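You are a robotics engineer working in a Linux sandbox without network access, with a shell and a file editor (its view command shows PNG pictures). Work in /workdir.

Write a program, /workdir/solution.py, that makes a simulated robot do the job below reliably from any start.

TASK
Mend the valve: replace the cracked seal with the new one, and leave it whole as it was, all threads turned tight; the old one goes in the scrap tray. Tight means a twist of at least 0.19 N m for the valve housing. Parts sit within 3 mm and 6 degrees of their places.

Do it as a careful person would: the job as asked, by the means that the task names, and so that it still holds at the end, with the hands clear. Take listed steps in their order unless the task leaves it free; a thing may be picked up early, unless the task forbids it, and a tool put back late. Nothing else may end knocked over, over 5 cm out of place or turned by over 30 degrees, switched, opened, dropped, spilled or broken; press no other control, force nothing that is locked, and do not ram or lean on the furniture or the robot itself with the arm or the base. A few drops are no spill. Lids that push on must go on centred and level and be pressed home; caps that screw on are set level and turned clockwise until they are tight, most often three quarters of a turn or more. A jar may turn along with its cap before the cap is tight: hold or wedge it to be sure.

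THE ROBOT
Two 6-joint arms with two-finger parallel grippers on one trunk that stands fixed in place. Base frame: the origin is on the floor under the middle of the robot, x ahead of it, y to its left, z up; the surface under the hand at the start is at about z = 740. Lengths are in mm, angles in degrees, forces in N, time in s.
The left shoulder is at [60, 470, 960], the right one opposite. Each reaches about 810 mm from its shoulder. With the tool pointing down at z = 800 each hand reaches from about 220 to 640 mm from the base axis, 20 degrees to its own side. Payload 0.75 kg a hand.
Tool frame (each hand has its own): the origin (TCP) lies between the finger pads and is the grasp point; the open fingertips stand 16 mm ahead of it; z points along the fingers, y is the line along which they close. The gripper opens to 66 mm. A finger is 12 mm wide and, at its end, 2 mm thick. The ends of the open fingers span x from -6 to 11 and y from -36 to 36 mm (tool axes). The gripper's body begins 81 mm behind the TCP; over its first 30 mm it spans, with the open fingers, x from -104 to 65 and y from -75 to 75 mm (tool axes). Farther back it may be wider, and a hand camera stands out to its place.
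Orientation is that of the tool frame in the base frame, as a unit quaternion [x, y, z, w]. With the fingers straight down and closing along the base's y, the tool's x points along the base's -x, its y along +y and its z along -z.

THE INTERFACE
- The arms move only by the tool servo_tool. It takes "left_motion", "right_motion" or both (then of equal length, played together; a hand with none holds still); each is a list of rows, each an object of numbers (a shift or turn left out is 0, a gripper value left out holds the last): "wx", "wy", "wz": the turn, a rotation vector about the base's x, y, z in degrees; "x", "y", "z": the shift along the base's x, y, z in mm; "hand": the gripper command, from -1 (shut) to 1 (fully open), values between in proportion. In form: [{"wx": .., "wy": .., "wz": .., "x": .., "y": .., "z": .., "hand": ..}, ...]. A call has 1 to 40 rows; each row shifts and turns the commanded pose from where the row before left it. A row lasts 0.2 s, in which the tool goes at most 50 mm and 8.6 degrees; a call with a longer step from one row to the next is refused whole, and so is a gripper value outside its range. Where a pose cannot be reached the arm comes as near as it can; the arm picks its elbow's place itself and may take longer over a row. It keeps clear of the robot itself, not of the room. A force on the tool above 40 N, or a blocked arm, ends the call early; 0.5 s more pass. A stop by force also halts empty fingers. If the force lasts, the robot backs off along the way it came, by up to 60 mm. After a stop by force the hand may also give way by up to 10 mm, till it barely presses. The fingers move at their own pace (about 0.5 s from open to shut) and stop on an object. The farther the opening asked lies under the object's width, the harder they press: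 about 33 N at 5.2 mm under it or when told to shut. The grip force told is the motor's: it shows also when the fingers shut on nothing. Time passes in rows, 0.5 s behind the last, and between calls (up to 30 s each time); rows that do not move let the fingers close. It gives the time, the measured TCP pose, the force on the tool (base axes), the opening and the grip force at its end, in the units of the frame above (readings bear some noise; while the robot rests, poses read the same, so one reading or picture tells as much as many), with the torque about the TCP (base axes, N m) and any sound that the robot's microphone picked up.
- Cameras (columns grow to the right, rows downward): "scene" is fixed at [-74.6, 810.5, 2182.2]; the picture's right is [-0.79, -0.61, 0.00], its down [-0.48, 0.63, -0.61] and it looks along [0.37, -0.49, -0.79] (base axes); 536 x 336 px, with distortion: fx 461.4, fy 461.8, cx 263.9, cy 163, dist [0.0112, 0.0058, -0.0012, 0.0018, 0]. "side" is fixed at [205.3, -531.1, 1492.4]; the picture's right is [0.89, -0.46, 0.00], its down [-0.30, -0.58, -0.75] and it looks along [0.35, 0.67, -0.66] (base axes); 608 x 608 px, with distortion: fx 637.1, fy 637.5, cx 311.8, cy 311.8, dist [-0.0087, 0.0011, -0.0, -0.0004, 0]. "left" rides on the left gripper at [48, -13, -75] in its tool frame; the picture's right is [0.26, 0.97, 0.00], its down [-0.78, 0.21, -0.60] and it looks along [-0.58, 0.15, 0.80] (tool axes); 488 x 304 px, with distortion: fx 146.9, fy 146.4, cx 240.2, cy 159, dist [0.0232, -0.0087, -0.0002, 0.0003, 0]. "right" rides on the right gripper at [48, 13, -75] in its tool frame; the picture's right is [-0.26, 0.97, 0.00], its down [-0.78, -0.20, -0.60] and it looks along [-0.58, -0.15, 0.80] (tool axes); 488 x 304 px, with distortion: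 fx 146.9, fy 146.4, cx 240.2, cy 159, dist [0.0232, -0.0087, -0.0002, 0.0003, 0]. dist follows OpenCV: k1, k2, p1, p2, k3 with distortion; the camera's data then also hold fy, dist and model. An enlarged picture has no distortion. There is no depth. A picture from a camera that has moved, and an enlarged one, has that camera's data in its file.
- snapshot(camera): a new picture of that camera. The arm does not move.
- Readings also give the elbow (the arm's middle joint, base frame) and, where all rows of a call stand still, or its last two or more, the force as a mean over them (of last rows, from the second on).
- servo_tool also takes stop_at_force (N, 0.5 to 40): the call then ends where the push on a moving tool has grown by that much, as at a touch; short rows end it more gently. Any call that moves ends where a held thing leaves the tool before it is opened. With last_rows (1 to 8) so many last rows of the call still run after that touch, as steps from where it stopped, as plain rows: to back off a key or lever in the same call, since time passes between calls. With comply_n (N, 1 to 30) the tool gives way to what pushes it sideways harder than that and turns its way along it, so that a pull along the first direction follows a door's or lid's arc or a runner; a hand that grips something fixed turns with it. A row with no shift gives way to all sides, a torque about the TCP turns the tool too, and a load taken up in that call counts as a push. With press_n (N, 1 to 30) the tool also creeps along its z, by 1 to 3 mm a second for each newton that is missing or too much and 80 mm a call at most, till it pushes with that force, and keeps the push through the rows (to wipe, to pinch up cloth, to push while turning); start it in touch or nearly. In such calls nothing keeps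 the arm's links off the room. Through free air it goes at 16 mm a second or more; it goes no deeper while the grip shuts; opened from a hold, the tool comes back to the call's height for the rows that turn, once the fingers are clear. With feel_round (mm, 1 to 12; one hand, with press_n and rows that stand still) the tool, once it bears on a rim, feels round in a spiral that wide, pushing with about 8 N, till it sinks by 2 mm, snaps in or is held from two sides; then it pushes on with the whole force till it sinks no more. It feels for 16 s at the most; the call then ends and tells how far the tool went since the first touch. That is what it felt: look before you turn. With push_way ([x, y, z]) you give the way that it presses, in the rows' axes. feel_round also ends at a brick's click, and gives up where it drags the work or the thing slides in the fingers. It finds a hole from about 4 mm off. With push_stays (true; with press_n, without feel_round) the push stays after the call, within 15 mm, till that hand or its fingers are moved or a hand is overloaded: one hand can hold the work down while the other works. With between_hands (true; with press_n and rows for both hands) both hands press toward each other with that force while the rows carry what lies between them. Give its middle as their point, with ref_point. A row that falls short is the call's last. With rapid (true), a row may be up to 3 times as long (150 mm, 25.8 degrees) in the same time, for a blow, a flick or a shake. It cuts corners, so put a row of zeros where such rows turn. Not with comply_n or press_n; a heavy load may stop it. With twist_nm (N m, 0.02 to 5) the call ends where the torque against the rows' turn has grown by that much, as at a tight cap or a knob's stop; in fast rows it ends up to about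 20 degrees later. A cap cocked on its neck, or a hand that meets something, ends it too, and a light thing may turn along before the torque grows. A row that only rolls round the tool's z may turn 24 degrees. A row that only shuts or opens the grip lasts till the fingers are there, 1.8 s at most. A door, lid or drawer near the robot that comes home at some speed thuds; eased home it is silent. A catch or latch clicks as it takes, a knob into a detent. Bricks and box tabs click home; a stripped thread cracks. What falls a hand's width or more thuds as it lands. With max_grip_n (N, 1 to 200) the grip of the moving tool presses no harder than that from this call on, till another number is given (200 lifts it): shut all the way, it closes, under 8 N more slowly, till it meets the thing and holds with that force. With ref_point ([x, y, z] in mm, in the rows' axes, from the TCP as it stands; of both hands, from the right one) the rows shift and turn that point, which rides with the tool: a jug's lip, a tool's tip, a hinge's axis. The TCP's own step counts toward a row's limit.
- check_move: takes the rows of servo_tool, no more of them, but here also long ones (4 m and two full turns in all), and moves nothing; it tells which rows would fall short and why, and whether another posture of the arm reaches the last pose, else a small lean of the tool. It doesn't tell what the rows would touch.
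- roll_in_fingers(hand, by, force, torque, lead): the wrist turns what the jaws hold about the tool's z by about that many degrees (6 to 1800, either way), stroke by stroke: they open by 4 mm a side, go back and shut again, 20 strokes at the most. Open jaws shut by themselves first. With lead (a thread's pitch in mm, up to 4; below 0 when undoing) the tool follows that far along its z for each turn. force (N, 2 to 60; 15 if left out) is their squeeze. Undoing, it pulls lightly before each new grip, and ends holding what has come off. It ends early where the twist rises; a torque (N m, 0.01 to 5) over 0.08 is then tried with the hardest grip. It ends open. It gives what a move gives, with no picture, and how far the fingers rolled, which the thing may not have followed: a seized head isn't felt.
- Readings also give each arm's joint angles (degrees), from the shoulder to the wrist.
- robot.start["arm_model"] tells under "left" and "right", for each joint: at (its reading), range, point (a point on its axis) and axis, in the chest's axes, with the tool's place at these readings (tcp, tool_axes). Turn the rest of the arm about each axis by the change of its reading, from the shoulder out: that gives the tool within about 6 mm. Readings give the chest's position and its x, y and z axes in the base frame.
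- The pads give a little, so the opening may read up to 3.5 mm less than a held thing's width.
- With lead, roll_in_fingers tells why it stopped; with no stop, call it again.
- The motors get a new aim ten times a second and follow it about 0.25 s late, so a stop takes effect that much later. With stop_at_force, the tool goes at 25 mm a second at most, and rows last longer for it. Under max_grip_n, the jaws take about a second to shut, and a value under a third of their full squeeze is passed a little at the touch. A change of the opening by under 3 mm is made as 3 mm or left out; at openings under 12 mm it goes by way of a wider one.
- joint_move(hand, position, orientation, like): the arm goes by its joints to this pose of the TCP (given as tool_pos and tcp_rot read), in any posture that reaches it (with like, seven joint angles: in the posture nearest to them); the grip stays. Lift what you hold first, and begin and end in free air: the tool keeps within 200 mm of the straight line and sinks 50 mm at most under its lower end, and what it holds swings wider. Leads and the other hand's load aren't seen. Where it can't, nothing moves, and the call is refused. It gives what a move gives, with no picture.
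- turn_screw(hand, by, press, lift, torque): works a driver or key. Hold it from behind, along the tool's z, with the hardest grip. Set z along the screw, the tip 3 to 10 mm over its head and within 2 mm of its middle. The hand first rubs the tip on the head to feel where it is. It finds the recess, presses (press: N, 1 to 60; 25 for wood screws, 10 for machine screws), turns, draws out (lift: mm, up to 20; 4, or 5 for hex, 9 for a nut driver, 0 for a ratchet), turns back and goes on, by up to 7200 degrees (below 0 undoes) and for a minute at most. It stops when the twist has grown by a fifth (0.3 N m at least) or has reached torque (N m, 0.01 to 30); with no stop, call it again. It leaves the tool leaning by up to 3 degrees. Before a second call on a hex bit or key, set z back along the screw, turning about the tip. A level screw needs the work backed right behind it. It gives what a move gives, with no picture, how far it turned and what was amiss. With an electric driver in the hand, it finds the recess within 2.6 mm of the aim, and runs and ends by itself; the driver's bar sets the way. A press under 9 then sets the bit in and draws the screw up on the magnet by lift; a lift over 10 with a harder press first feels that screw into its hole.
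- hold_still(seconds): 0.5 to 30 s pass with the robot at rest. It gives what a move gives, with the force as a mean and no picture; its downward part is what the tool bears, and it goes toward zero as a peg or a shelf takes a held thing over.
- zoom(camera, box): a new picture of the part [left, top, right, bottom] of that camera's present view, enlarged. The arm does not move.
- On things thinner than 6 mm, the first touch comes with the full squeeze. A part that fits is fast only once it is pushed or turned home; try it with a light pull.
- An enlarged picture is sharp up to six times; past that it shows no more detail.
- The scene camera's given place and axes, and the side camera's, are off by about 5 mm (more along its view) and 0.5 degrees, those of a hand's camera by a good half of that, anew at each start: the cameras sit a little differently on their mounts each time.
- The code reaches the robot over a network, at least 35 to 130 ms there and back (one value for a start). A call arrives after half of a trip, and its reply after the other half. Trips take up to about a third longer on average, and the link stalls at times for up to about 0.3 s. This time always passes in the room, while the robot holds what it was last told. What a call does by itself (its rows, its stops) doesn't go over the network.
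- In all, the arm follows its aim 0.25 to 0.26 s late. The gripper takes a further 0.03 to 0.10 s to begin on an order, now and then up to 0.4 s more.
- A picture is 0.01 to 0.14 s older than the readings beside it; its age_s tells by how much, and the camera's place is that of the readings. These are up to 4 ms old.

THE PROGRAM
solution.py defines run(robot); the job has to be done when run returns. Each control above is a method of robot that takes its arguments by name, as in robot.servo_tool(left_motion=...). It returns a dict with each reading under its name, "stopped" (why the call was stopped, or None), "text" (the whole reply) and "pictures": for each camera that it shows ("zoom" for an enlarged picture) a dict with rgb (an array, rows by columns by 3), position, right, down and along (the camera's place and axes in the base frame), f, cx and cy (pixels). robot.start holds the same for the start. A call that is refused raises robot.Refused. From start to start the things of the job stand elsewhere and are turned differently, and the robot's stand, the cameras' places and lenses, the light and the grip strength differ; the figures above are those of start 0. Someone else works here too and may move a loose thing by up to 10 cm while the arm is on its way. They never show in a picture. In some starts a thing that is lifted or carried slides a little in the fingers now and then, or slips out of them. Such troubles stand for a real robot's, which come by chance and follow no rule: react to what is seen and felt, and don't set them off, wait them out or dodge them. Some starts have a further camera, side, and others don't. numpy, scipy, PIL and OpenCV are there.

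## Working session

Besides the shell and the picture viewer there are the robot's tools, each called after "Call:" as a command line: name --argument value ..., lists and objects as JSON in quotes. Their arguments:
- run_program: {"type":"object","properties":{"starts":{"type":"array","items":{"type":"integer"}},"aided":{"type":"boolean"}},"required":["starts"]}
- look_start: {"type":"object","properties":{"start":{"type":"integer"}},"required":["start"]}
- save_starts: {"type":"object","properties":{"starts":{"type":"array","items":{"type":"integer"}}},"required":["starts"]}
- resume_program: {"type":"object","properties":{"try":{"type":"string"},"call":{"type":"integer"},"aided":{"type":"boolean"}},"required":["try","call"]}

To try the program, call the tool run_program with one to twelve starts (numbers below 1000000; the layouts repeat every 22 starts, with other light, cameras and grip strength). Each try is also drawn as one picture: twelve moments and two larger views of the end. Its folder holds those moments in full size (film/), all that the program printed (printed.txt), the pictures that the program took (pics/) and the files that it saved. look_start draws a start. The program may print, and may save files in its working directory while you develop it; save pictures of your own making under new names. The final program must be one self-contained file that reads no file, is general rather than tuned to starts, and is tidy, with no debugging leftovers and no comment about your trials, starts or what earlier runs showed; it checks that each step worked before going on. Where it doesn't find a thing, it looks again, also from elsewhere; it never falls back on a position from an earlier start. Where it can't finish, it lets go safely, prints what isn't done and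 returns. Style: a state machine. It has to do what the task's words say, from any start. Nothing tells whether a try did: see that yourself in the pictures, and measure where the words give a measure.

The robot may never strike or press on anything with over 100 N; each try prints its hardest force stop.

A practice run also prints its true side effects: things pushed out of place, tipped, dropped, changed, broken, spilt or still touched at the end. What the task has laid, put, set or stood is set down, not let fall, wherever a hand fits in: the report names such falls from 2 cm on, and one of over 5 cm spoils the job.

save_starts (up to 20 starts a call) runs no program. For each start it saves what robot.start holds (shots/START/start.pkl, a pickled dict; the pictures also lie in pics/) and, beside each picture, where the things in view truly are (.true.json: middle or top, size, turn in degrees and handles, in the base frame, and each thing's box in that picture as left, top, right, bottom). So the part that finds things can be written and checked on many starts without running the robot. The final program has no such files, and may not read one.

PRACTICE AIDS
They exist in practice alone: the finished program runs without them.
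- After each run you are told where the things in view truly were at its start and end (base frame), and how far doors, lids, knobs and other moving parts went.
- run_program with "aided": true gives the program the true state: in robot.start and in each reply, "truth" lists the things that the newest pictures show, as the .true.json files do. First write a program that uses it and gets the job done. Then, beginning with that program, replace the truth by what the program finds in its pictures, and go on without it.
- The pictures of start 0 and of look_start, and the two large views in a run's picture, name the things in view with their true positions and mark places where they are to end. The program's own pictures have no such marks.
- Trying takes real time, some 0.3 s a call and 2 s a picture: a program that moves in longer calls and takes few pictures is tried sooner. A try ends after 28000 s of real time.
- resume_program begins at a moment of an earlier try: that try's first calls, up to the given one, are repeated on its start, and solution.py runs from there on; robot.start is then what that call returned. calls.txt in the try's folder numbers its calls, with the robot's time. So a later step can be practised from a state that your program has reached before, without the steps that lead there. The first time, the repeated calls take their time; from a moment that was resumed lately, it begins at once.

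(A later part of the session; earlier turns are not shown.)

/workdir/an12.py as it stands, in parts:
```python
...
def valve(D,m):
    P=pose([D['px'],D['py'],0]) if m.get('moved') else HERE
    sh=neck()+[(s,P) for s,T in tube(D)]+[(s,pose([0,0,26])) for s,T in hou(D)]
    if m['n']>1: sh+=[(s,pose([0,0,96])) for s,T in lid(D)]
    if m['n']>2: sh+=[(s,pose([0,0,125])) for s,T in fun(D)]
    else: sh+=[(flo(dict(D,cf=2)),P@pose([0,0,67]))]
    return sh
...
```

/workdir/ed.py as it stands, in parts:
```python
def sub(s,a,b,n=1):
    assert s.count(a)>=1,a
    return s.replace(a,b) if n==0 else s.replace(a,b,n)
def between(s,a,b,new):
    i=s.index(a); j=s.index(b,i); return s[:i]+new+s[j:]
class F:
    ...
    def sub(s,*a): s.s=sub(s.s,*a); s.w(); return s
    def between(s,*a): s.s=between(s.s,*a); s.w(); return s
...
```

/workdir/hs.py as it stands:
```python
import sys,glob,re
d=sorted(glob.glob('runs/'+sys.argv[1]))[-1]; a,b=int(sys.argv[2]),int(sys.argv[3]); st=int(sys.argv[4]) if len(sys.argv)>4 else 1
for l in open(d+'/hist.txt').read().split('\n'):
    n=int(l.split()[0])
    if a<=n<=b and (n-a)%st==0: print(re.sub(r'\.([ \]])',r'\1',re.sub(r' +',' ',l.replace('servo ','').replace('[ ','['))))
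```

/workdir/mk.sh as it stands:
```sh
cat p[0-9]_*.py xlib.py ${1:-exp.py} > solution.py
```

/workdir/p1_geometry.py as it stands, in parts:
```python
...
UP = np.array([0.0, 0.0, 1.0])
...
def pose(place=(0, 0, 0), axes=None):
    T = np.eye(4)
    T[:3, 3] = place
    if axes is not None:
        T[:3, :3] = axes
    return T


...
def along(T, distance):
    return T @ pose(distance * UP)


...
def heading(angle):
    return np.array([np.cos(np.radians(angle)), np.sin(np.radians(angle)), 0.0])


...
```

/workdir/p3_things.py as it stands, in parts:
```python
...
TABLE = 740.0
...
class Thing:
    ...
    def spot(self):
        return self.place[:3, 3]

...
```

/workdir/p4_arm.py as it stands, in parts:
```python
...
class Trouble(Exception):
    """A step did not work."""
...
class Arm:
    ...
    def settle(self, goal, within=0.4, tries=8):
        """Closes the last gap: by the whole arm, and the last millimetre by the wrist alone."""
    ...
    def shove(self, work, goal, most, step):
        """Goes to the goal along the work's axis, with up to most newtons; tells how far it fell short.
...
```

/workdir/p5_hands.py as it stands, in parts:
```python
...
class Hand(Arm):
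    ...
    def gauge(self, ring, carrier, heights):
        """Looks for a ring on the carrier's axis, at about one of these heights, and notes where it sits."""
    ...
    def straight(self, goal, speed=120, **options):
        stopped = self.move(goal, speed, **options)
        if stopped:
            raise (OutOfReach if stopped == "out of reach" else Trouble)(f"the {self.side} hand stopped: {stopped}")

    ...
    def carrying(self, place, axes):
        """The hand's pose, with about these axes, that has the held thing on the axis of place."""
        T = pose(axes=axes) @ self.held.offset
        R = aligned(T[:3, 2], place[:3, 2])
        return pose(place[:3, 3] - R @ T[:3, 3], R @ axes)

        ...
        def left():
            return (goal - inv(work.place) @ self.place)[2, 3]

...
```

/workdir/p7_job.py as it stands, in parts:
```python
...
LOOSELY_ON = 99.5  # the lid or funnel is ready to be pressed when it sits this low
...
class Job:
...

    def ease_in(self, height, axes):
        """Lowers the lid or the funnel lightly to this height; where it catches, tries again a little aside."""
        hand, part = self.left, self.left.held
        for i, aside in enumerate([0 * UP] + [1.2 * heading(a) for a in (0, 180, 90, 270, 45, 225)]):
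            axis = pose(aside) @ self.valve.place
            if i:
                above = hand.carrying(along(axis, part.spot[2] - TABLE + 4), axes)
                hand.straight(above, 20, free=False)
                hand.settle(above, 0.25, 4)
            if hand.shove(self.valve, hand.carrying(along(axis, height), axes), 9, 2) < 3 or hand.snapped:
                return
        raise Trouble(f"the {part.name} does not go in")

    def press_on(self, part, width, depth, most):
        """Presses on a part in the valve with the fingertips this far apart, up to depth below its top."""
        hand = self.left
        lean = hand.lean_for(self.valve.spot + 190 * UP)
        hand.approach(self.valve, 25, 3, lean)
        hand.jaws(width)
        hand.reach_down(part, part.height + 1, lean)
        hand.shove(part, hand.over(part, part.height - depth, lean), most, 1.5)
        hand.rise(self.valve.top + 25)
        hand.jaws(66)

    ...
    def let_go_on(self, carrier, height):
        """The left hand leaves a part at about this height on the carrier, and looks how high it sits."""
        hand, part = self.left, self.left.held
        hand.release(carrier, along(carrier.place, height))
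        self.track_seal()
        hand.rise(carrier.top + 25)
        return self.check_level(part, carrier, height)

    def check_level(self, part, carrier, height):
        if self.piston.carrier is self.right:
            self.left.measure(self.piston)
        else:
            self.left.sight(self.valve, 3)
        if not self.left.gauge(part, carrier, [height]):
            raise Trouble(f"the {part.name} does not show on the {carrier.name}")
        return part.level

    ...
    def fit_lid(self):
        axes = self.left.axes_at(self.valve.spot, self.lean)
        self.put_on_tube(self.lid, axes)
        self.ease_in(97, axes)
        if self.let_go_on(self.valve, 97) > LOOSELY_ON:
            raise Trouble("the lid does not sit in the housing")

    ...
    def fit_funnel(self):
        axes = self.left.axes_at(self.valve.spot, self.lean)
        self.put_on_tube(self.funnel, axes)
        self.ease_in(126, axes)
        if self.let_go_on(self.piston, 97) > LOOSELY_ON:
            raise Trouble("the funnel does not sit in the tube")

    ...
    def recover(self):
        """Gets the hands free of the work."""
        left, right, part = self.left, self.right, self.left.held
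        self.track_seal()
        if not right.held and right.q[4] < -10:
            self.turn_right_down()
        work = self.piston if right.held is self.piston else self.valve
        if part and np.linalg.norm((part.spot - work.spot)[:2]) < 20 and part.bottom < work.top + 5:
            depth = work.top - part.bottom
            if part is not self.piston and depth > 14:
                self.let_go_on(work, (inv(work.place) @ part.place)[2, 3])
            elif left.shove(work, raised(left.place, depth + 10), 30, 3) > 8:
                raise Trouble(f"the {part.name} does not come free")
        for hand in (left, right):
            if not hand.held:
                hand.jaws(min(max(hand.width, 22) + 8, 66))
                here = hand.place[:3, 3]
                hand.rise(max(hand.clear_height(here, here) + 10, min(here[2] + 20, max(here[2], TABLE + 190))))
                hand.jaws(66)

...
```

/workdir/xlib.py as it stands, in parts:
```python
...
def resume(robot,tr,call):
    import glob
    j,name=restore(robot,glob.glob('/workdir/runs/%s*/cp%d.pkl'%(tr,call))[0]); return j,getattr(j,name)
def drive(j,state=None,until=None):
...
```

```bash
cd /workdir && cat ed.py && python3 - <<'E'
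from ed import *
f=F(7)
f.between('    def ease_in(self, height, axes):','    def press_on(', '''    def ease_in(self, height, enough, axes):
        """Lowers the lid or the funnel lightly toward this height; tells how low it got.

        Where it catches before it is low enough, tries again a little aside.
        """
        hand, part = self.left, self.left.held
        for i, aside in enumerate([0 * UP] + [1.2 * heading(a) for a in (0, 180, 90, 270, 45, 225)]):
            axis = pose(aside) @ self.valve.place
            if i:
                above = hand.carrying(along(axis, part.spot[2] - TABLE + 4), axes)
                hand.straight(above, 20, free=False)
                hand.settle(above, 0.25, 4)
            level = height + hand.shove(self.valve, hand.carrying(along(axis, height), axes), 8, 2)
            if level < enough or hand.snapped:
                return level
        raise Trouble(f"the {part.name} does not go in")

''')
f.sub('''        self.ease_in(97, axes)
        if self.let_go_on(self.valve, 97) > LOOSELY_ON:''','''        if self.let_go_on(self.valve, self.ease_in(97, 131, axes)) > LOOSELY_ON:''')
f.sub('self.ease_in(126, axes)','self.ease_in(126, 129, axes)')
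f.sub('''    def check_level(self, part, carrier, height):
        if self.piston''','''    def check_level(self, part, carrier, height):
        """How high a part sits on the carrier: at about this height, or it has slid down toward its seat."""
        seat = 96 if carrier is self.valve else part.seat
        if self.piston''')
f.sub('self.left.gauge(part, carrier, [height]):','self.left.gauge(part, carrier, np.linspace(height, seat, int(1.5 + abs(height - seat) / 10))):')
f.sub('''            if part is not self.piston and depth > 14:
                self.let_go_on(work,''','''            if part is not self.piston and depth > (4 if part is self.lid else 14):
                self.let_go_on(work,''')
E
grep -n "ease_in\|check_level" p7_job.py; grep "^==" runs/082_start32*/full.txt | tail -12; grep -l "fit_lid" runs/07[5-9]*/full.txt runs/08*/full.txt | head -50 | xargs grep -A12 "== fit_lid" | grep "shove" | head -60
```

```text
def sub(s,a,b,n=1):
    assert s.count(a)>=1,a
    return s.replace(a,b) if n==0 else s.replace(a,b,n)
def between(s,a,b,new):
    i=s.index(a); j=s.index(b,i); return s[:i]+new+s[j:]
class F:
    def __init__(s,n):
        import glob; s.p=glob.glob('/workdir/p%d_*.py'%n)[0] if isinstance(n,int) else n; s.s=open(s.p).read()
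    def sub(s,*a): s.s=sub(s.s,*a); s.w(); return s
    def between(s,*a): s.s=between(s.s,*a); s.w(); return s
    def w(s): open(s.p,'w').write(s.s)
120:    def ease_in(self, height, enough, axes):
154:            self.check_level(part, part.carrier, part.level)
197:            self.check_level(part, part.carrier, part.level)
219:        return self.check_level(part, carrier, height)
221:    def check_level(self, part, carrier, height):
398:        if self.check_level(ring, piston, ring.seat) > ring.seat + 1.2:
408:        if self.let_go_on(self.valve, self.ease_in(97, 131, axes)) > LOOSELY_ON:
418:        self.ease_in(126, 129, axes)
== take_stack call 357 t 770.1
== lower_stack call 371 t 799.1
== press_seal call 384 t 827.0
== fit_lid call 420 t 868.4
== recover call 557 t 1038.3
== fit_lid call 567 t 1049.0
== press_lid call 647 t 1139.2
== fit_funnel call 665 t 1163.8
== press_funnel call 714 t 1235.9
== tighten_housing call 739 t 1266.3
== scrap_seal call 750 t 1289.8
== leave call 773 t 1339.3
runs/079_start12/full.txt-   shove 28 calls, short 1.6 F [ 3.   0.4 -4.3] work moved [0. 0. 0.]
runs/079_start14/full.txt-   shove 26 calls, short 1.5 F [10.8 -5.2  3.1] work moved [0. 0. 0.]
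runs/079_start15/full.txt-   shove 7 calls, short -2.6 F [-2.2  0.9 -2.5] work moved [0. 0. 0.]
runs/079_start15/full.txt-   shove 26 calls, short 2.0 F [2.7 0.4 0.2] work moved [0. 0. 0.]
runs/079_start18/full.txt-   shove 17 calls, short 3.8 F [ 1.6 -1.2  0.5] work moved [0. 0. 0.]
runs/079_start18/full.txt-   shove 13 calls, short 6.4 F [ 0.5 -0.4 -1.8] work moved [0. 0. 0.]
runs/079_start18/full.txt-TROUBLE fit_lid call 509 the lid has slipped out of the left hand ['push_to', 'logged_shove', 'shove']
runs/079_start18/full.txt-   shove 21 calls, short 3.8 F [-4.3  1.1  0.8] work moved [0. 0. 0.]
runs/079_start19/full.txt-   shove 26 calls, short 2.3 F [-5.4  2.4 -2. ] work moved [0. 0. 0.]
runs/079_start2/full.txt-   shove 24 calls, short 3.4 F [-0.4  0.  -2.6] work moved [0. 0. 0.]
runs/079_start21/full.txt-   shove 29 calls, short 0.7 F [ 9.3 -4.2  0.7] work moved [0. 0. 0.]
runs/079_start4/full.txt-   shove 14 calls, short 5.2 F [-5.   1.6  0.9] work moved [0. 0. 0.]
runs/079_start4/full.txt-   shove 30 calls, short 1.1 F [-0.7 -1.5  2.2] work moved [0. 0. 0.]
runs/079_start6/full.txt-   shove 24 calls, short 2.0 F [-1.6  0.4 -0.9] work moved [0. 0. 0.]
runs/079_start7/full.txt-   shove 25 calls, short 4.2 F [19.6 -9.   1.6] work moved [0. 0. 0.]
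runs/079_start9/full.txt-   shove 14 calls, short 5.0 F [14.7 -2.8  5.6] work moved [0. 0. 0.]
runs/079_start9/full.txt-   shove 22 calls, short 25.3 F [14.7 -2.6  7. ] work moved [0. 0. 0.]
runs/082_start20/full.txt-   shove 32 calls, short 0.8 F [ 0.3 -0.3 -2.2] work moved [0. 0. 0.]
runs/082_start20/full.txt-   shove 7 calls, short 5.0 F [-10.6   3.8  -2.7] work moved [0. 0. 0.]
runs/082_start21/full.txt-   shove 28 calls, short 0.4 F [ 3.4 -1.  -2.1] work moved [0. 0. 0.]
runs/082_start21/full.txt-   shove 11 calls, short 5.4 F [-10.7   4.9  -4.1] work moved [0. 0. 0.]
runs/082_start22/full.txt-   shove 20 calls, short 0.3 F [ 5.  -1.5 -0.4] work moved [0. 0. 0.]
runs/082_start22/full.txt-   shove 8 calls, short 5.7 F [11.4 -3.8  2.7] work moved [0. 0. 0.]
runs/082_start23/full.txt-   shove 26 calls, short 0.3 F [ 3.6 -0.5 -1.2] work moved [0. 0. 0.]
runs/082_start23/full.txt-   shove 8 calls, short 5.4 F [ 1.  -0.8 -1.4] work moved [0. 0. 0.]
runs/082_start25/full.txt-   shove 25 calls, short -0.3 F [ 1.  -0.1  1. ] work moved [0. 0. 0.]
runs/082_start25/full.txt-   shove 10 calls, short 4.7 F [-1.9  0.7 -1.3] work moved [0. 0. 0.]
runs/082_start30/full.txt-   shove 23 calls, short 0.4 F [-5.6  1.  -3.8] work moved [0. 0. 0.]
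runs/082_start30/full.txt-   shove 14 calls, short 4.5 F [ 7.6 -2.2  1.2] work moved [0. 0. 0.]
runs/082_start32/full.txt-   shove 14 calls, short 31.8 F [-3.9  0.5 -2.5] work moved [0. 0. 0.]
runs/082_start32/full.txt-   shove 13 calls, short 31.7 F [-7.3  2.1 -2.1] work moved [0. 0. 0.]
runs/082_start32/full.txt-   shove 12 calls, short 31.3 F [-10.1   5.   -5.1] work moved [0. 0. 0.]
runs/082_start32/full.txt-   shove 12 calls, short 31.1 F [-5.8  3.3 -7.6] work moved [0. 0. 0.]
runs/082_start32/full.txt-   shove 13 calls, short 31.2 F [ 0.2  0.2 -2.6] work moved [0. 0. 0.]
runs/082_start32/full.txt-   shove 12 calls, short 31.1 F [-11.6   3.3  -3.6] work moved [0. 0. 0.]
runs/082_start32/full.txt-   shove 12 calls, short 31.0 F [-1.5  0.  -2.3] work moved [0. 0. 0.]
runs/082_start32/full.txt-   shove 16 calls, short 31.4 F [-6.7  1.7 -4.8] work moved [0. 0. 0.]
runs/082_start32/full.txt-   shove 13 calls, short 31.0 F [ 6.1 -1.6  1.8] work moved [0. 0. 0.]
runs/082_start32/full.txt-   shove 26 calls, short 1.3 F [-1.   0.1 -4. ] work moved [0. 0. 0.]
runs/082_start32/full.txt-   shove 10 calls, short 6.4 F [ 2.2 -1.9 -1.3] work moved [0. 0. 0.]
runs/082_start33/full.txt-   shove 23 calls, short 0.2 F [-5.6  0.5 -3.3] work moved [0. 0. 0.]
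runs/082_start33/full.txt-   shove 10 calls, short 3.8 F [ 1.2 -0.9 -0.9] work moved [0. 0. 0.]
runs/082_start35/full.txt-   shove 24 calls, short -0.2 F [ 3.9 -0.8  1.9] work moved [0. 0. 0.]
runs/082_start35/full.txt-   shove 9 calls, short 4.9 F [-0.2  0.1 -1.5] work moved [0. 0. 0.]
runs/082_start39/full.txt-   shove 31 calls, short 1.1 F [ 0.5 -1.9  0.3] work moved [0. 0. 0.]
runs/082_start39/full.txt-   shove 13 calls, short 5.3 F [14.  -5.7  2.5] work moved [0. 0. 0.]
runs/082_start7/full.txt-   shove 35 calls, short 0.4 F [ 3.5 -1.4  0. ] work moved [0. 0. 0.]
runs/082_start7/full.txt-   shove 12 calls, short 6.4 F [-6.   2.2 -0.6] work moved [0. 0. 0.]
```

```bash
cd /workdir && cat > exp.py <<'E'
def test(robot):
    j,s=resume(robot,'082_start32',420)
    drive(j,s)
E
sh mk.sh; ls runs | tail -5
```

```text
083_start18
083_start32
083_start4
083_start7
083_start9
```

Call:
resume_program --try "082_start32" --call 420 --aided true

```text
start 32: the program ran to its end; ended at 1775 s after 741 calls; force stops 0; side effects: none; picture: runs/084_start32/film.png
truly, at the start (base frame, mm): valve piston middle [470.0, 310.0, 822.0], turned -90.0 degrees; new seal middle [451.0, -19.0, 762.0], turned -58.0 degrees; backing collar middle [470.0, 310.0, 799.0], turned -90.0 degrees; valve housing middle [470.0, 310.0, 804.0], turned -90.0 degrees; housing lid middle [470.0, 310.0, 845.0], turned -90.0 degrees; overflow funnel middle [470.0, 310.0, 884.0], turned -90.0 degrees; cracked seal middle [470.0, 310.0, 789.0], turned -90.0 degrees; scrap top [470.0, -180.0, 744.0], turned -90.0 degrees; scrap tray middle [470.0, -180.0, 752.0], turned -90.0 degrees
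truly, at the end (base frame, mm): valve piston middle [470.0, 310.0, 822.0], turned -94.0 degrees; new seal middle [470.0, 309.0, 789.0], turned -48.0 degrees; backing collar middle [469.0, 309.0, 799.0], turned -117.0 degrees; valve housing middle [470.0, 310.0, 804.0], turned -90.0 degrees; housing lid middle [470.0, 310.0, 845.0], turned -119.0 degrees; overflow funnel middle [470.0, 310.0, 884.0], turned -92.0 degrees; cracked seal middle [471.0, -170.0, 746.0], turned 135.0 degrees; scrap top [471.0, -172.0, 744.0], turned -90.0 degrees; scrap tray middle [471.0, -172.0, 752.0], turned -90.0 degrees; seal stand middle [451.0, -18.0, 753.0], turned -58.0 degrees
TROUBLE scrap_seal call 584 the cracked seal is not where it was ['approach', 'confirm']
TROUBLE find_lost call 667 the cracked seal is not found []
TROUBLE find_lost call 751 the cracked seal is not found []
TROUBLE find_lost call 833 the cracked seal is not found []
TROUBLE find_lost call 913 the cracked seal is not found []
TROUBLE find_lost call 995 the cracked seal is not found []
TROUBLE find_lost call 1079 the cracked seal is not found []
TROUBLE find_lost call 1161 the cracked seal is not found []
== find_lost call 1085 t 1690.3
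END Trouble('the cracked seal is not found')
```

```bash
cd /workdir && grep -v "^   #.*stand" runs/084_start32/full.txt | head -60; cat cmp.py | head -30
```

```text
== fit_lid call 420 t 868.4
   #0 l lid 0.66 n153 [ 1.7  0.1 -1.9 -1.  -1.9] err [ 5.7  1.6 -1.9] tilt 2.2/0
   #1 l lid 0.65 n199 [-0.4 -0.   0.6 -0.3 -0.1] err [4.6 1.6 0.6] tilt 0.4/0
   close lid at [-0.1 -0.4  7.8] -> [ 1.2 -0.4  8. ] w 57.5 F [-2.8 -0.5 -3.1] [-1.1  0.3  0.5]
   #2 l lid 0.80 n259 [ 0.4  0.1  0.4 -0.3 -0.3] err [9.6 5.1 0.3] tilt 0.1/0
   #3 l valve 0.80 n207 [-0.1 -0.1 -1.8 -0.3 -0.1] err [ 9.1  3.8 -1.8] tilt 0.3/0
   shove 16 calls, short 27.6 F [-5.2  1.7 -3.3] work moved [0. 0. 0.]
   #4 l valve 0.63 n211 [-0.1 -0.3 -1.5 -0.1  0.3] err [ 9.4  3.5 -1.5] tilt 0.3/0
   gauge lid True 98.9 err [9.3 3.7 1.9] tilt 0.0/0
== press_lid call 460 t 929.6
   #5 l valve 0.89 n305 [ 0.  -0.4 -0.8 -0.1  0. ] err [ 9.4  3.5 -0.8] tilt 0.2/0
   ! call 477 servo_tool ['heard: snap']  
   shove 11 calls, short 5.7 F [-4.8  0.6 -2.3] work moved [0. 0. 0.]
== fit_funnel call 480 t 957.0
   #6 l funnel 0.83 n202 [ 1.3 -0.6 -0.2 -0.8 -1.3] err [ 5.7  2.8 -0.2] tilt 1.5/0
   #7 l funnel 0.75 n238 [-0.6 -0.8  0.7 -0.6  0.4] err [4.7 2.3 0.7] tilt 0.7/0
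   close funnel at [-0.5  0.1 21.5] -> [ 0.   0.6 21.9] w 33.2 F [-2.  -1.1 -3.8] [-2.3  0.  -0.1]
   #8 l funnel 0.79 n178 [-0.1  1.   0.6  0.3  0.5] err [8.2 4.4 1.2] tilt 0.6/0
   #9 l valve 0.86 n214 [-0.2 -0.   0.2  0.1 -0.3] err [8.8 3.6 0.2] tilt 0.3/0
   shove 17 calls, short 0.3 F [-9.4  2.7 -4.2] work moved [0. 0. 0.]
   #10 l valve 0.82 n292 [0.2 0.3 0.4 0.1 0. ] err [9.5 3.8 0.4] tilt 0.1/0
   gauge funnel True 97.7 err [9.3 3.7 0.7] tilt 0.0/0
== press_funnel call 524 t 1021.9
   #11 l valve 0.82 n297 [ 0.1  0.2 -0.5 -0.  -0. ] err [ 9.3  3.9 -0.5] tilt 0.0/0
   ! call 542 servo_tool ['heard: snap']  
   shove 13 calls, short 13.0 F [10.9 -4.4  3.8] work moved [0. 0. 0.]
== tighten_housing call 545 t 1047.7
   #12 l valve 0.79 n290 [ 0.1  0.2  0.3  0.2 -0.1] err [9.3 3.7 0.3] tilt 0.2/0
   close housing at [-0.7  0.5 59.8] -> [-0.8  0.2 59.8] w 57.5 F [-1.2  1.1 -2. ] [ 3.7 -0.3 -0.2]
   ! call 557 servo_tool   REACH
== scrap_seal call 558 t 1074.6
   #13 r cracked seal 0.94 n240 [ 0.1 -1.   4.7  0.2 -0.4] err [15.6 -0.3  4.7] tilt 0.4/0
   #14 r cracked seal 0.91 n296 [ 0.3 -0.4 -0.2  0.2 -0.2] err [15.7 -1.7 -0.2] tilt 0.3/0
   close cracked seal at [0.5 0.  0.2] -> [0.6 0.1 0.1] w 44.6 F [ 2.5  3.  -0.3] [1.5 3.3 0.4]
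   #15 r scrap tray 0.96 n65 [ 7.1 -6.3 -2.5 -2.6  0.1] err [20.   1.6 -2. ] tilt 2.6/0
   #16 r cracked seal 0.00 n0 [ 0.  0.  0.  0. -0.] err [19.2 -7.8  0. ] tilt 0.0/0
TROUBLE scrap_seal call 584 the cracked seal is not where it was ['approach', 'confirm']
== recover call 584 t 1128.3
== find_lost call 590 t 1136.8
   #17 r cracked seal 0.02 n2 [ 147.3 -378.7    2.4    0.9   -0.6] err [ 166.6 -386.5    2.4] tilt 0.9/0
   #18 r cracked seal 0.12 n9 [211.9 280.9   3.3   1.1  -3.8] err [231.1 273.    3.3] tilt 3.2/0
   #19 r cracked seal 0.00 n0 [-1.  14.6 -4.  -0.  -0. ] err [18.2  6.8 -4. ] tilt 0.0/0
   #20 r cracked seal 0.00 n0 [ -3.6 513.9  -4.   -0.   -0. ] err [ 15.6 506.1  -4. ] tilt 0.0/0
   #21 r cracked seal 0.00 n0 [ 3. 15. -4. -0. -0.] err [22.2  7.2 -4. ] tilt 0.0/0
   #22 r cracked seal 0.00 n0 [ -3.2 -64.3  -4.   -0.   -0. ] err [ 16.  -72.1  -4. ] tilt 0.0/0
   #23 r cracked seal 0.18 n14 [227.5 271.   -2.3  -5.3   2.6] err [246.6 263.4  -2.3] tilt 4.9/0
   #24 r cracked seal 0.00 n0 [-0.8 12.6 -4.  -0.  -0. ] err [18.4  4.8 -4. ] tilt 0.0/0
   #25 r cracked seal 0.25 n24 [129.7 359.8  -8.5   1.6  -3.6] err [148.9 351.9  -8.5] tilt 3.2/0
   #26 r cracked seal 0.00 n0 [-21.7 448.5  -4.   -0.   -0. ] err [ -2.5 440.7  -4. ] tilt 0.0/0
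   #27 r cracked seal 0.02 n1 [-27.8 140.6  -4.2  -0.1  -0. ] err [ -8.6 132.8  -4.2] tilt 0.0/0
   #28 r cracked seal 0.00 n0 [ 4.5 20.7 -4.  -0.  -0. ] err [23.7 12.9 -4. ] tilt 0.0/0
   #29 r cracked seal 0.20 n13 [ -9.8 162.1   6.5  -5.1  -2.6] err [  9.3 154.3   6.5] tilt 4.7/0
   #30 r cracked seal 0.23 n11 [-25.6  73.6  -9.   -2.1   1.6] err [-6.4 65.9 -9. ] tilt 2.2/0
   #31 r cracked seal 0.00 n0 [ 24.9 541.9  -4.   -0.   -0. ] err [ 44.1 534.1  -4. ] tilt 0.0/0
   #32 r cracked seal 0.07 n7 [ 81.3 229.9 -10.6   0.3  -4.7] err [100.4 222.  -10.6] tilt 3.9/0
   #33 r cracked seal 0.14 n14 [154.1 277.7 -10.3  -3.4  -1.7] err [173.2 269.9 -10.3] tilt 3.2/0
   #34 r cracked seal 0.24 n11 [ 22.5 747.9  -9.6  -8.    0. ] err [ 41.5 740.2  -9.6] tilt 6.6/0
   #35 r cracked seal 0.00 n0 [ 10.6 532.6  -4.   -0.   -0. ] err [ 29.8 524.8  -4. ] tilt 0.0/0
   #36 r cracked seal 0.00 n0 [-4.5 10.9 -4.  -0.  -0. ] err [14.7  3.1 -4. ] tilt 0.0/0
   #37 r cracked seal 0.30 n27 [128.6 349.6 -11.2 -13.    0.6] err [147.5 342.  -11.3] tilt 10.7/0
# cmp.py run:idx,idx ... -> pics/a.png
from dev import *
ims=[];lab=[]
for a in sys.argv[1:]:
    r,ix=a.split(':'); d=sorted(glob.glob('runs/'+r))[-1]; L=pickle.load(open(d+'/log.pkl','rb'))
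    for i in eval('['+ix+']'):
        e=L[i]; im=e['rgb'].copy()
        if e.get('marks') is not None:
            for u,g in zip(e['marks'],e['good']): cv2.circle(im,tuple(int(v) for v in np.clip(u,-999,999)*16),14,(255,0,255) if g else (255,255,0),-1,cv2.LINE_AA,4)
        ims.append(im);lab.append('%s #%d %s c%s'%(d.split('start')[-1],i%len(L),e['tag'],e.get('n')))
sheet(ims,3,'pics/a.png',1,lab)
```

```bash
cd /workdir && python3 cmp.py '084_start32:14,15,16,19,21,22' && python3 hs.py 084_start32 566 586 | cut -c1-200; cat p2_vision.py
```

```text
566 t1090.7 [296.8 446.6 236.4] F[1 -0 1] w65.9 | [315.7 1.3 19.5] F[-1 -1 -1] w65.6
567 t1092.1 [296.9 446.6 236.4] F[1 -0 1] w65.9 | [315.6 0.9 19.3] F[5 11 -2] w65.6
568 t1093.5 [296.9 446.6 236.4] F[1 -2 1] w65.9 | [315.3 0.2 18.5] F[4 9 -2] w65.6
569 t1095.1 [296.9 446.7 236.4] F[2 0 0] w65.9 | [317.6 0.4 20.1] F[1 2 -3] w65.6
570 t1096.7 [296.9 446.7 236.4] F[1 -1 -1] w65.9 | [316 0.4 21.2] F[1 2 -1] w65.6
571 t1098.6 [296.9 446.8 236.4] F[1 -1 0] w65.9 | [316.2 0.5 15.3] F[2 3 -0] w65.6
572 t1102.0 [296.9 446.8 236.4] F[1 -0 1] w65.9 | [316.3 0.5 15.3] F[2 3 0] w44.6
573 t1104.6 [296.9 446.8 236.4] F[0 0 0] w65.9 | [316.9 -0.2 38.9] F[-2 -4 -2] w44.6
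574 t1106.3 [296.9 446.9 236.4] F[1 -1 0] w65.9 | [317.5 0.9 52.3] F[-1 -3 -2] w44.6
575 t1110.7 [297 446.9 236.5] F[1 -0 0] w65.9 | [472.4 -168.2 176.3] F[4 2 -0] w44.6
577 t1114.2 [297 447 236.5] F[1 -1 0] w65.9 | [472.5 -176.4 48.4] F[-4 -1 -2] w44.6
578 t1116.9 [297 447 236.5] F[1 0 0] w65.9 | [475.2 -175.6 22.3] F[-1 -0 -3] w44.6
579 t1118.8 [297 447 236.5] F[0 -0 -0] w65.9 | [475.9 -175 20 ] F[-5 -3 -0] w44.3
580 t1121.0 [297 447 236.5] F[1 -0 0] w65.9 | [476 -175.1 20.1] F[3 2 1] w59.4
581 t1123.6 [297 447 236.5] F[0 -0 -0] w65.9 | [476.1 -175.3 61.2] F[4 4 -1] w59.4
582 t1125.2 [297 447 236.5] F[0 -0 0] w65.9 | [476.4 -175.5 61.1] F[1 0 0] w65.6
583 t1128.3 [297 447 236.6] F[1 -0 -0] w65.9 | [476.2 -172.4 87.3] F[12 10 0] w65.6
585 t1129.6 [297 447 236.6] F[1 0 -1] w65.9 | [476.2 -172.5 87 ] F[7 5 -1] w65.6
586 t1131.2 [297.2 448.8 236.3] F[-1 -1 1] w65.9 | [476.2 -172.6 87 ] F[6 5 -1] w65.6
# ---------------------------------------------------------------- shapes

COLOURS = dict(table=(105, 130, 152), wood=(200, 155, 88), grey=(118, 120, 124), white=(215, 212, 206),
               green=(45, 150, 58), blue=(35, 100, 190), orange=(225, 110, 30), red=(210, 55, 35),
               black=(35, 35, 36), yellow=(225, 175, 30))
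GROUNDS = ("table", "white")  # what may show behind the things


def log_colour(name, light=1.0):
    return np.log(light * np.array(COLOURS[name]) + 10)


def rounded(corners):
    """An outline of (radius, height[, rounding]) corners as a polygon."""
    at = np.array([c[:2] for c in corners], float)
    points = []
    for i, corner in enumerate(corners):
        size = corner[2] if len(corner) > 2 else 0
        before, after = unit(at[i - 1] - at[i]), unit(at[(i + 1) % len(at)] - at[i])
        for t in (0, 1 / 3, 2 / 3, 1) if size > 0 else (0,):
            bow = ((1 - t) ** 2 * before + t ** 2 * after) / ((1 - t) ** 2 + t ** 2 + 2 ** 0.5 * t * (1 - t))
            points.append(at[i] + max(size, 0) * bow)
    return np.array(points)


class Turned:
    """A solid turned about its z axis; its outline runs anticlockwise in the (radius, height) plane."""

    def __init__(self, colour, corners, light=1.0):
        self.colour = log_colour(colour, light)
        self.a = rounded(corners)
        self.ab = np.roll(self.a, -1, 0) - self.a
        self.n = unit(self.ab)[:, ::-1] * [1, -1]
        self.n_before = np.roll(self.n, 1, 0)
        bend = self.n_before[:, 0] * self.n[:, 1] - self.n_before[:, 1] * self.n[:, 0]
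        self.ridges = np.flatnonzero((bend > 1e-6) & (self.a[:, 0] > 0.1))
        self.middle = (self.a[:, 1].min() + self.a[:, 1].max()) / 2 * UP
        self.size = np.hypot(self.a[:, 0], self.a[:, 1] - self.middle[2]).max()

    def contour(self, eye, step):
        """Points, tangents and outward directions of the silhouette seen from eye."""
        found = []
        for i in self.ridges:
            r, z = self.a[i]
            angle = np.linspace(0, 2 * np.pi, int(max(16, 2 * np.pi * r / step)), endpoint=False)
            out = np.stack([np.cos(angle), np.sin(angle), 0 * angle], 1)
            p = r * out + z * UP
            n1, n2 = (n[0] * out + n[1] * UP for n in (self.n_before[i], self.n[i]))
            k = ((eye - p) * n1).sum(1) * ((eye - p) * n2).sum(1) < 0
            found.append((p[k], np.cross(UP, out[k]), (n1 + n2)[k]))
        rho, phi = max(np.hypot(*eye[:2]), 1e-6), np.arctan2(eye[1], eye[0])
        for a, ab, n in zip(self.a, self.ab, self.n):
            length = np.linalg.norm(ab)
            if n[0] < 0.1 or length < 3:
                continue
            cos = (a[0] - n[1] * (eye[2] - a[1]) / n[0]) / rho
            if abs(cos) > 0.97:
                continue
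            count = int(length * np.sqrt(1 - cos ** 2) * rho / np.linalg.norm(eye - a[1] * UP) / step) + 1
            u = (np.arange(count)[:, None] + 0.5) / count
            for angle in (phi + np.arccos(cos), phi - np.arccos(cos)):
                plane = np.array([[np.cos(angle), np.sin(angle), 0], UP])
                found.append(((a + u * ab) @ plane, 0 * u + ab @ plane / length, 0 * u + n @ plane))
        return map(np.vstack, zip(*found))

    def hit(self, eye, rays):
        """How far each unit ray goes till it meets the solid."""
        far = np.full(len(rays), np.inf)
        near = (self.middle - eye) @ (self.middle - eye) - (rays @ (self.middle - eye)) ** 2 < self.size ** 2
        d = rays[near]
        nr, nz = self.n.T
        k, dz = (self.n * self.a).sum(1) - nz * eye[2], d[:, 2:] * nz
        A = nr ** 2 * (d[:, :2] ** 2).sum(1)[:, None] - dz ** 2
        B = nr ** 2 * (d[:, :2] @ eye[:2])[:, None] + k * dz
        C = nr ** 2 * (eye[:2] @ eye[:2]) - k ** 2
        with np.errstate(all="ignore"):
            root = np.sqrt(np.where(np.abs(nr) < 1e-6, 0, B * B - A * C))
            for t in ((-B - root) / A, (-B + root) / A):
                r = np.hypot(eye[0] + t * d[:, :1], eye[1] + t * d[:, 1:2]) - self.a[:, 0]
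                z = eye[2] + t * d[:, 2:] - self.a[:, 1]
                u = (r * self.ab[:, 0] + z * self.ab[:, 1]) / (self.ab ** 2).sum(1)
                on = (t > 0) & (u >= 0) & (u <= 1) & (np.abs(r * nr + z * nz) < 0.01)
                far[near] = np.minimum(far[near], np.where(on, t, np.inf).min(1, initial=np.inf))
        return far


class Block:
    """The convex solid round some points."""

    def __init__(self, colour, points):
        self.colour = log_colour(colour)
        self.points = np.asarray(points, float)
        hull = ConvexHull(self.points)
        self.middle = self.points.mean(0)
        self.planes = np.unique(hull.equations.round(6), axis=0)
        face, side = np.nonzero(hull.neighbors > np.arange(len(hull.neighbors))[:, None])
        self.ends = self.points[np.stack([hull.simplices[face, (side + i) % 3] for i in (1, 2)])]
        self.faces = hull.equations[np.stack([face, hull.neighbors[face, side]])]

    def contour(self, eye, step):
        facing = self.faces @ np.r_[eye, 1]
        found = [np.zeros((3, 0, 3))]
        for i in np.flatnonzero(facing[0] * facing[1] < 0):
            a, b = self.ends[:, i]
            count = int(np.linalg.norm(np.cross(b - a, unit(eye - a))) / step)
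            u = (np.arange(count)[:, None] + 0.5) / max(count, 1)
            found.append((a + u * (b - a), 0 * u + unit(b - a), 0 * u + self.faces[:, i, :3].sum(0)))
        return map(np.vstack, zip(*found))

    def hit(self, eye, rays):
        rate = rays @ self.planes[:, :3].T
        with np.errstate(all="ignore"):
            t = -(self.planes @ np.r_[eye, 1]) / rate
        first, last = np.where(rate < 0, t, 0).max(1), np.where(rate > 0, t, np.inf).min(1)
        return np.where((first < last) & (first > 0), first, np.inf)


def slab(colour, half_x, half_y, corner, corners):
    """A box with rounded upright edges; corners give its side as (inset, height[, rounding])."""
    side = rounded([(-9, corners[0][1])] + [(-c[0],) + tuple(c[1:]) for c in corners] + [(-9, corners[-1][1])])
    return Block(colour, [[sx * (half_x - corner + (corner + r) * np.cos(a)),
                           sy * (half_y - corner + (corner + r) * np.sin(a)), z]
                          for r, z in side[1:-1] for sx in (1, -1) for sy in (1, -1)
                          for a in np.radians([0, 30, 60, 90])])


# ---------------------------------------------------------------- fitting shapes to pictures

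class View:
    """A picture with its lens, the camera's pose as read, and a mask of what the fingers hide."""

    def __init__(self, picture):
        self.rgb = picture["rgb"]
        self.f = np.array([picture["f"], picture.get("fy", picture["f"])], float)
        self.c = np.array([picture["cx"], picture["cy"]], float)
        self.dist = np.array(picture.get("dist", np.zeros(5)), float)
        axes = np.stack([picture["right"], picture["down"], picture["along"]], 1)
        self.read = pose(picture["position"], Rotation.from_matrix(axes).as_matrix())
        self.camera = self.read
        self.soft = cv2.GaussianBlur(self.rgb.astype(np.float32), (0, 0), 0.6)
        self.hidden = np.zeros(self.rgb.shape[:2], np.uint8)

    def project(self, points):
        """Pixels of points given in the camera's frame."""
        xy = points[..., :2] / np.maximum(points[..., 2:], 1e-3)
        x, y, r2 = xy[..., :1], xy[..., 1:], np.minimum((xy ** 2).sum(-1, keepdims=True), 4)
        k1, k2, p1, p2 = self.dist[:4]
        skew = np.concatenate([2 * p1 * x * y + p2 * (r2 + 2 * x * x), p1 * (r2 + 2 * y * y) + 2 * p2 * x * y], -1)
        return (xy * (1 + k1 * r2 + k2 * r2 * r2) + skew) * self.f + self.c

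    def rays(self, uv):
        d = np.concatenate([(uv - self.c) / self.f, np.ones(uv.shape[:-1] + (1,))], -1)
        for _ in range(4 if self.dist.any() else 0):
            d[..., :2] += (uv - self.project(d)) / self.f
        return unit(d)

    def free(self, uv):
        h, w = self.hidden.shape
        u, v = np.moveaxis(np.round(np.clip(uv, -9, 9999)).astype(int), -1, 0)
        inside = (u >= 2) & (u < w - 2) & (v >= 2) & (v < h - 2)
        return inside & (self.hidden[np.clip(v, 0, h - 1), np.clip(u, 0, w - 1)] == 0)

    def sample(self, uv):
        uv = uv.astype(np.float32)
        return cv2.remap(self.soft, uv[..., 0], uv[..., 1], cv2.INTER_LINEAR, borderMode=cv2.BORDER_REPLICATE)

    def hide(self, scene, margin):
        """Masks convex solids (shape, pose in the camera's frame), widened by margin radians."""
        mask = np.zeros_like(self.hidden)
        for shape, T in scene:
            uv = np.clip(self.project(apply(T, shape.points)), -2e4, 2e4)
            cv2.fillConvexPoly(mask, cv2.convexHull(np.round(uv).astype(np.int32)), 1)
        size = 2 * int(margin * self.f[0] + 0.5) + 1
        self.hidden |= cv2.dilate(mask, cv2.getStructuringElement(cv2.MORPH_ELLIPSE, (size, size)))


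def cast(scene, rays):
    """Which of the scene's (shape, pose) each ray meets first (-1: none), and how far off."""
    far = np.stack([np.full(len(rays), 1e9)] + [s.hit(inv(T)[:3, 3], rays @ T[:3, :3]) for s, T in scene])
    return far.argmin(0) - 1, far.min(0)


def outline(view, scene, count):
    """Visible edges of the scene's first count shapes: points, pixels, normals and the colour steps they may show."""
    found = []
    for i, (shape, T) in enumerate(scene[:count]):
        eye = inv(T)[:3, 3]
        p, along, out = shape.contour(eye, 4 * np.linalg.norm(eye - shape.middle) / view.f[0])
        p, along, out = apply(T, p), along @ T[:3, :3].T, out @ T[:3, :3].T
        away = unit(np.cross(along, p))
        away *= np.sign((away * out).sum(1))[:, None]
        uv = view.project(p)
        n = unit(view.project(p + 0.05 * along) - uv)[:, ::-1] * [1, -1]
        n *= np.sign((n * (view.project(p + 0.05 * away) - uv)).sum(1))[:, None]
        k = (p[:, 2] > 10) & view.free(uv - 2 * n) & view.free(uv + 2 * n)
        found.append((p[k], uv[k], n[k], np.full(k.sum(), i)))
    p, uv, n, owner = map(np.concatenate, zip(*found))
    probes = uv[:, None] + np.array([-2.2, -0.7, 1.0, 2.5])[:, None] * n[:, None]
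    who, far = (a.reshape(-1, 4) for a in cast(scene, view.rays(probes.reshape(-1, 2))))
    colour = np.array([[shape.colour for shape, _ in scene] + [log_colour(ground)] for ground in GROUNDS])[:, who]
    changes = np.diff(colour[0], axis=1).any(-1)
    behind = far - np.linalg.norm(p, axis=1)[:, None]
    k = (who[:, 1] == owner) & (np.abs(behind[:, 1]) < 10) & (behind[:, 2] > -6) & (changes == [0, 1, 0]).all(1)
    return p[k], uv[k], n[k], colour[:, k, 2] - colour[:, k, 1]


def unshaded(step):
    return step - 0.6 * step.mean(-1, keepdims=True)


def find_edges(view, uv, n, steps, reach):
    """How far along each normal an edge with an expected colour step lies, and whether there is one."""
    t = np.arange(-reach - 3, reach + 3.01, 0.5)
    at = uv[:, None] + t[:, None] * n[:, None]
    line = view.sample(at)
    logs, want, t = np.log(line + 10), unshaded(steps)[:, :, None], t[6:-6]
    seen = unshaded(logs[:, 9:-3] - logs[:, 3:-9])
    size = np.maximum(np.linalg.norm(want, axis=-1), 0.01)
    along = (seen * want).sum(-1) / size
    across = np.sqrt(np.maximum((seen ** 2).sum(-1) - along ** 2, 0))
    score = view.free(at[:, 6:-6]) * ((along - 0.4 * across) / size).max(0)
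    best, rows = (score * (1 - 0.35 * (t / reach) ** 2)).argmax(1), np.arange(len(uv))
    there = (score[rows, best] > 0.2) & (best > 0) & (best < len(t) - 1)
    window = line[rows[:, None], best[:, None] + np.arange(1, 12)]
    slope = (np.diff(window, axis=1) * (window[:, 8] - window[:, 2])[:, None]).sum(-1)
    slope = np.maximum(slope - 0.35 * np.maximum(slope.max(1, keepdims=True), 0), 0)
    return t[best] + slope @ np.arange(-2.25, 2.3, 0.5) / (slope.sum(1) + 1e-9), there


def pixel_rates(view, p, n, pivot):
    """How edges move along their normals as the body shifts and turns about pivot."""
    g = np.concatenate([n * view.f, -(n * view.f * p[:, :2] / p[:, 2:]).sum(1, keepdims=True)], 1) / p[:, 2:]
    return np.concatenate([g, np.radians(np.cross(p - pivot, g))], 1)


class Fit:
    """The pose in the camera's frame at which a body's edges lie on those of the picture.

    body is a list of (shape, pose in the body), others one of (shape, pose in the camera's frame);
    spread gives how far the guess may be off, along and about the body's own axes; start is a pose to refine.
    """

    def __init__(self, view, body, guess, spread, others=(), start=None):
        axes = np.kron(np.eye(2), guess[:3, :3])
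        prior = axes @ np.diag(1 / np.asarray(spread, float) ** 2) @ axes.T
        self.T, self.info, self.share, self.count = guess, prior, 0.0, 0
        scale = view.f[0] / np.linalg.norm(guess[:3, 3])
        widest, blur = np.clip(1.3 * max(spread[:3]) * scale, 10, 40), np.clip(0.3 * scale, 1, 2)
        if start is not None:
            self.T, widest = start, 8
        for reach in np.round(np.geomspace(widest, 3, int(2.3 * np.log(widest / 3)) + 2)):
            scene = [(shape, self.T @ place) for shape, place in body] + list(others)
            p, uv, n, steps = outline(view, scene, len(body))
            if len(p) < 8:
                self.share, self.count = 0.0, 0
                break
            t, there = find_edges(view, uv, n, steps, reach)
            J, x, dx = pixel_rates(view, p, n, self.T[:3, 3]), gap(self.T, guess), np.zeros(6)
            for limit in np.geomspace(1.2 * reach, max(reach / 3, blur), 6):
                w = there * np.maximum(1 - ((t - J @ dx) / limit) ** 2, 0) ** 2 / (limit / 2) ** 2
                self.info = (J.T * w) @ J + prior
                dx = np.linalg.solve(self.info, (J.T * w) @ t - prior @ x)
            self.T = nudged(self.T, dx)
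            self.good = there & (np.abs(t - J @ dx) < 1.2 * blur)
            self.share, self.count = self.good.mean(), self.good.sum()
            self.marks = uv + n * (J @ dx)[:, None]

    @property
    def merit(self):
        return self.share * self.count

    @property
    def sound(self):
        return self.share > 0.42 and self.count >= 30


def best_fit(view, body, guess, spread, others=()):
    """The fit from the guess; where that is poor, the best of those from tipped and shifted guesses."""
    best = Fit(view, body, guess, spread, others)
    flat, near = [*spread[:2], 0.01, 0.01, 0.01, spread[5]], np.r_[np.minimum(spread[:3], 12), spread[3:]]
    tipped = [guess @ pose(axes=turn(spread[3] * heading(angle))) for angle in range(0, 360, 90) if spread[3] >= 4]
    shifted = [pose(radius * heading(angle)) @ guess for radius in np.arange(spread[0], 6, -14)[::-1]
               for angle in np.linspace(0, 360, max(8, int(radius / 2)), endpoint=False)]
    for i, other in enumerate([guess] + tipped + shifted):
        if best.share > 0.78 and best.count > 40:
            break
        start = Fit(view, body, other, flat if i <= len(tipped) else near, others).T
        best = max(best, Fit(view, body, guess, spread, others, start), key=lambda fit: fit.merit)
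    return best


# The least and the most hue, saturation and brightness (as a share of the picture's) of each colour.
TINTS = dict(red=((-15, 0.5, 0.3), (19, 1, 9)), orange=((19, 0.66, 0.5), (42, 1, 9)),
             yellow=((33, 0.6, 0.4), (58, 1, 9)), green=((95, 0.3, 0.2), (160, 1, 9)),
             blue=((190, 0.45, 0.4), (235, 1, 9)), black=((-60, 0, 0), (300, 1, 0.55)),
             grey=((-60, 0, 0.5), (300, 0.1, 1.1)), white=((-60, 0, 1), (100, 0.2, 9)))


def patches(view, colour, height):
    """The middles and widths of the picture's patches of this colour, taken to lie at this height."""
    hsv = cv2.cvtColor(view.soft, cv2.COLOR_RGB2HSV)
    hsv[..., 0] = (hsv[..., 0] + 60) % 360 - 60
    hsv[..., 2] /= np.percentile(hsv[view.hidden == 0, 2], 60)
    mask = cv2.inRange(hsv, *TINTS[colour]) * (1 - view.hidden)
    mask = cv2.morphologyEx(cv2.morphologyEx(mask, cv2.MORPH_CLOSE, np.ones((3, 3))), cv2.MORPH_OPEN, np.ones((2, 2)))
    eye = view.camera[:3, 3]
    for border in cv2.findContours(mask, cv2.RETR_EXTERNAL, cv2.CHAIN_APPROX_NONE)[0]:
        rays = view.rays(border[:, 0].astype(float)) @ view.camera[:3, :3].T
        if len(rays) >= 16 and rays[:, 2].max() < -0.2:
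            points = eye + rays * (height - eye[2]) / rays[:, 2:]
            middle, sides, _ = cv2.minAreaRect(points[:, :2].astype(np.float32))
            yield np.r_[middle, height], np.sqrt(np.prod(sides))
```

View /workdir/pics/a.png

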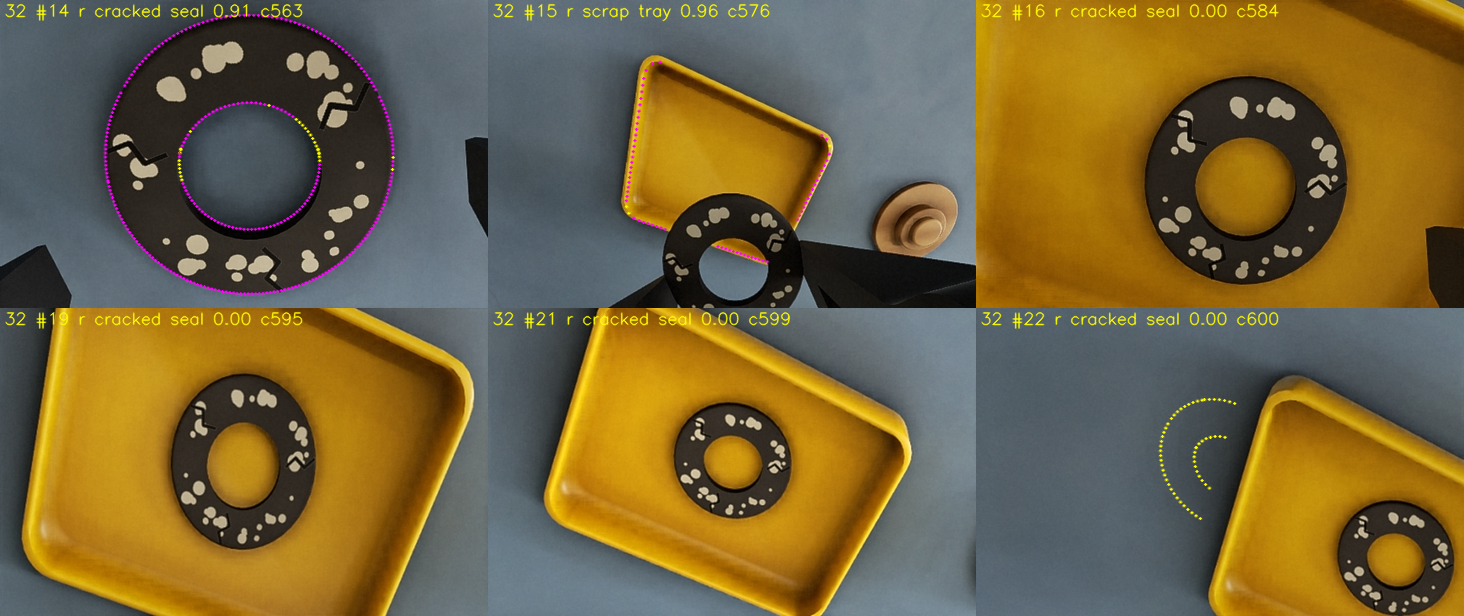

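```bash
cd /workdir && printf 'def test(robot):\n    drive(setup(robot))\n' > exp.py; sh mk.sh
```

```text
(no output)
```

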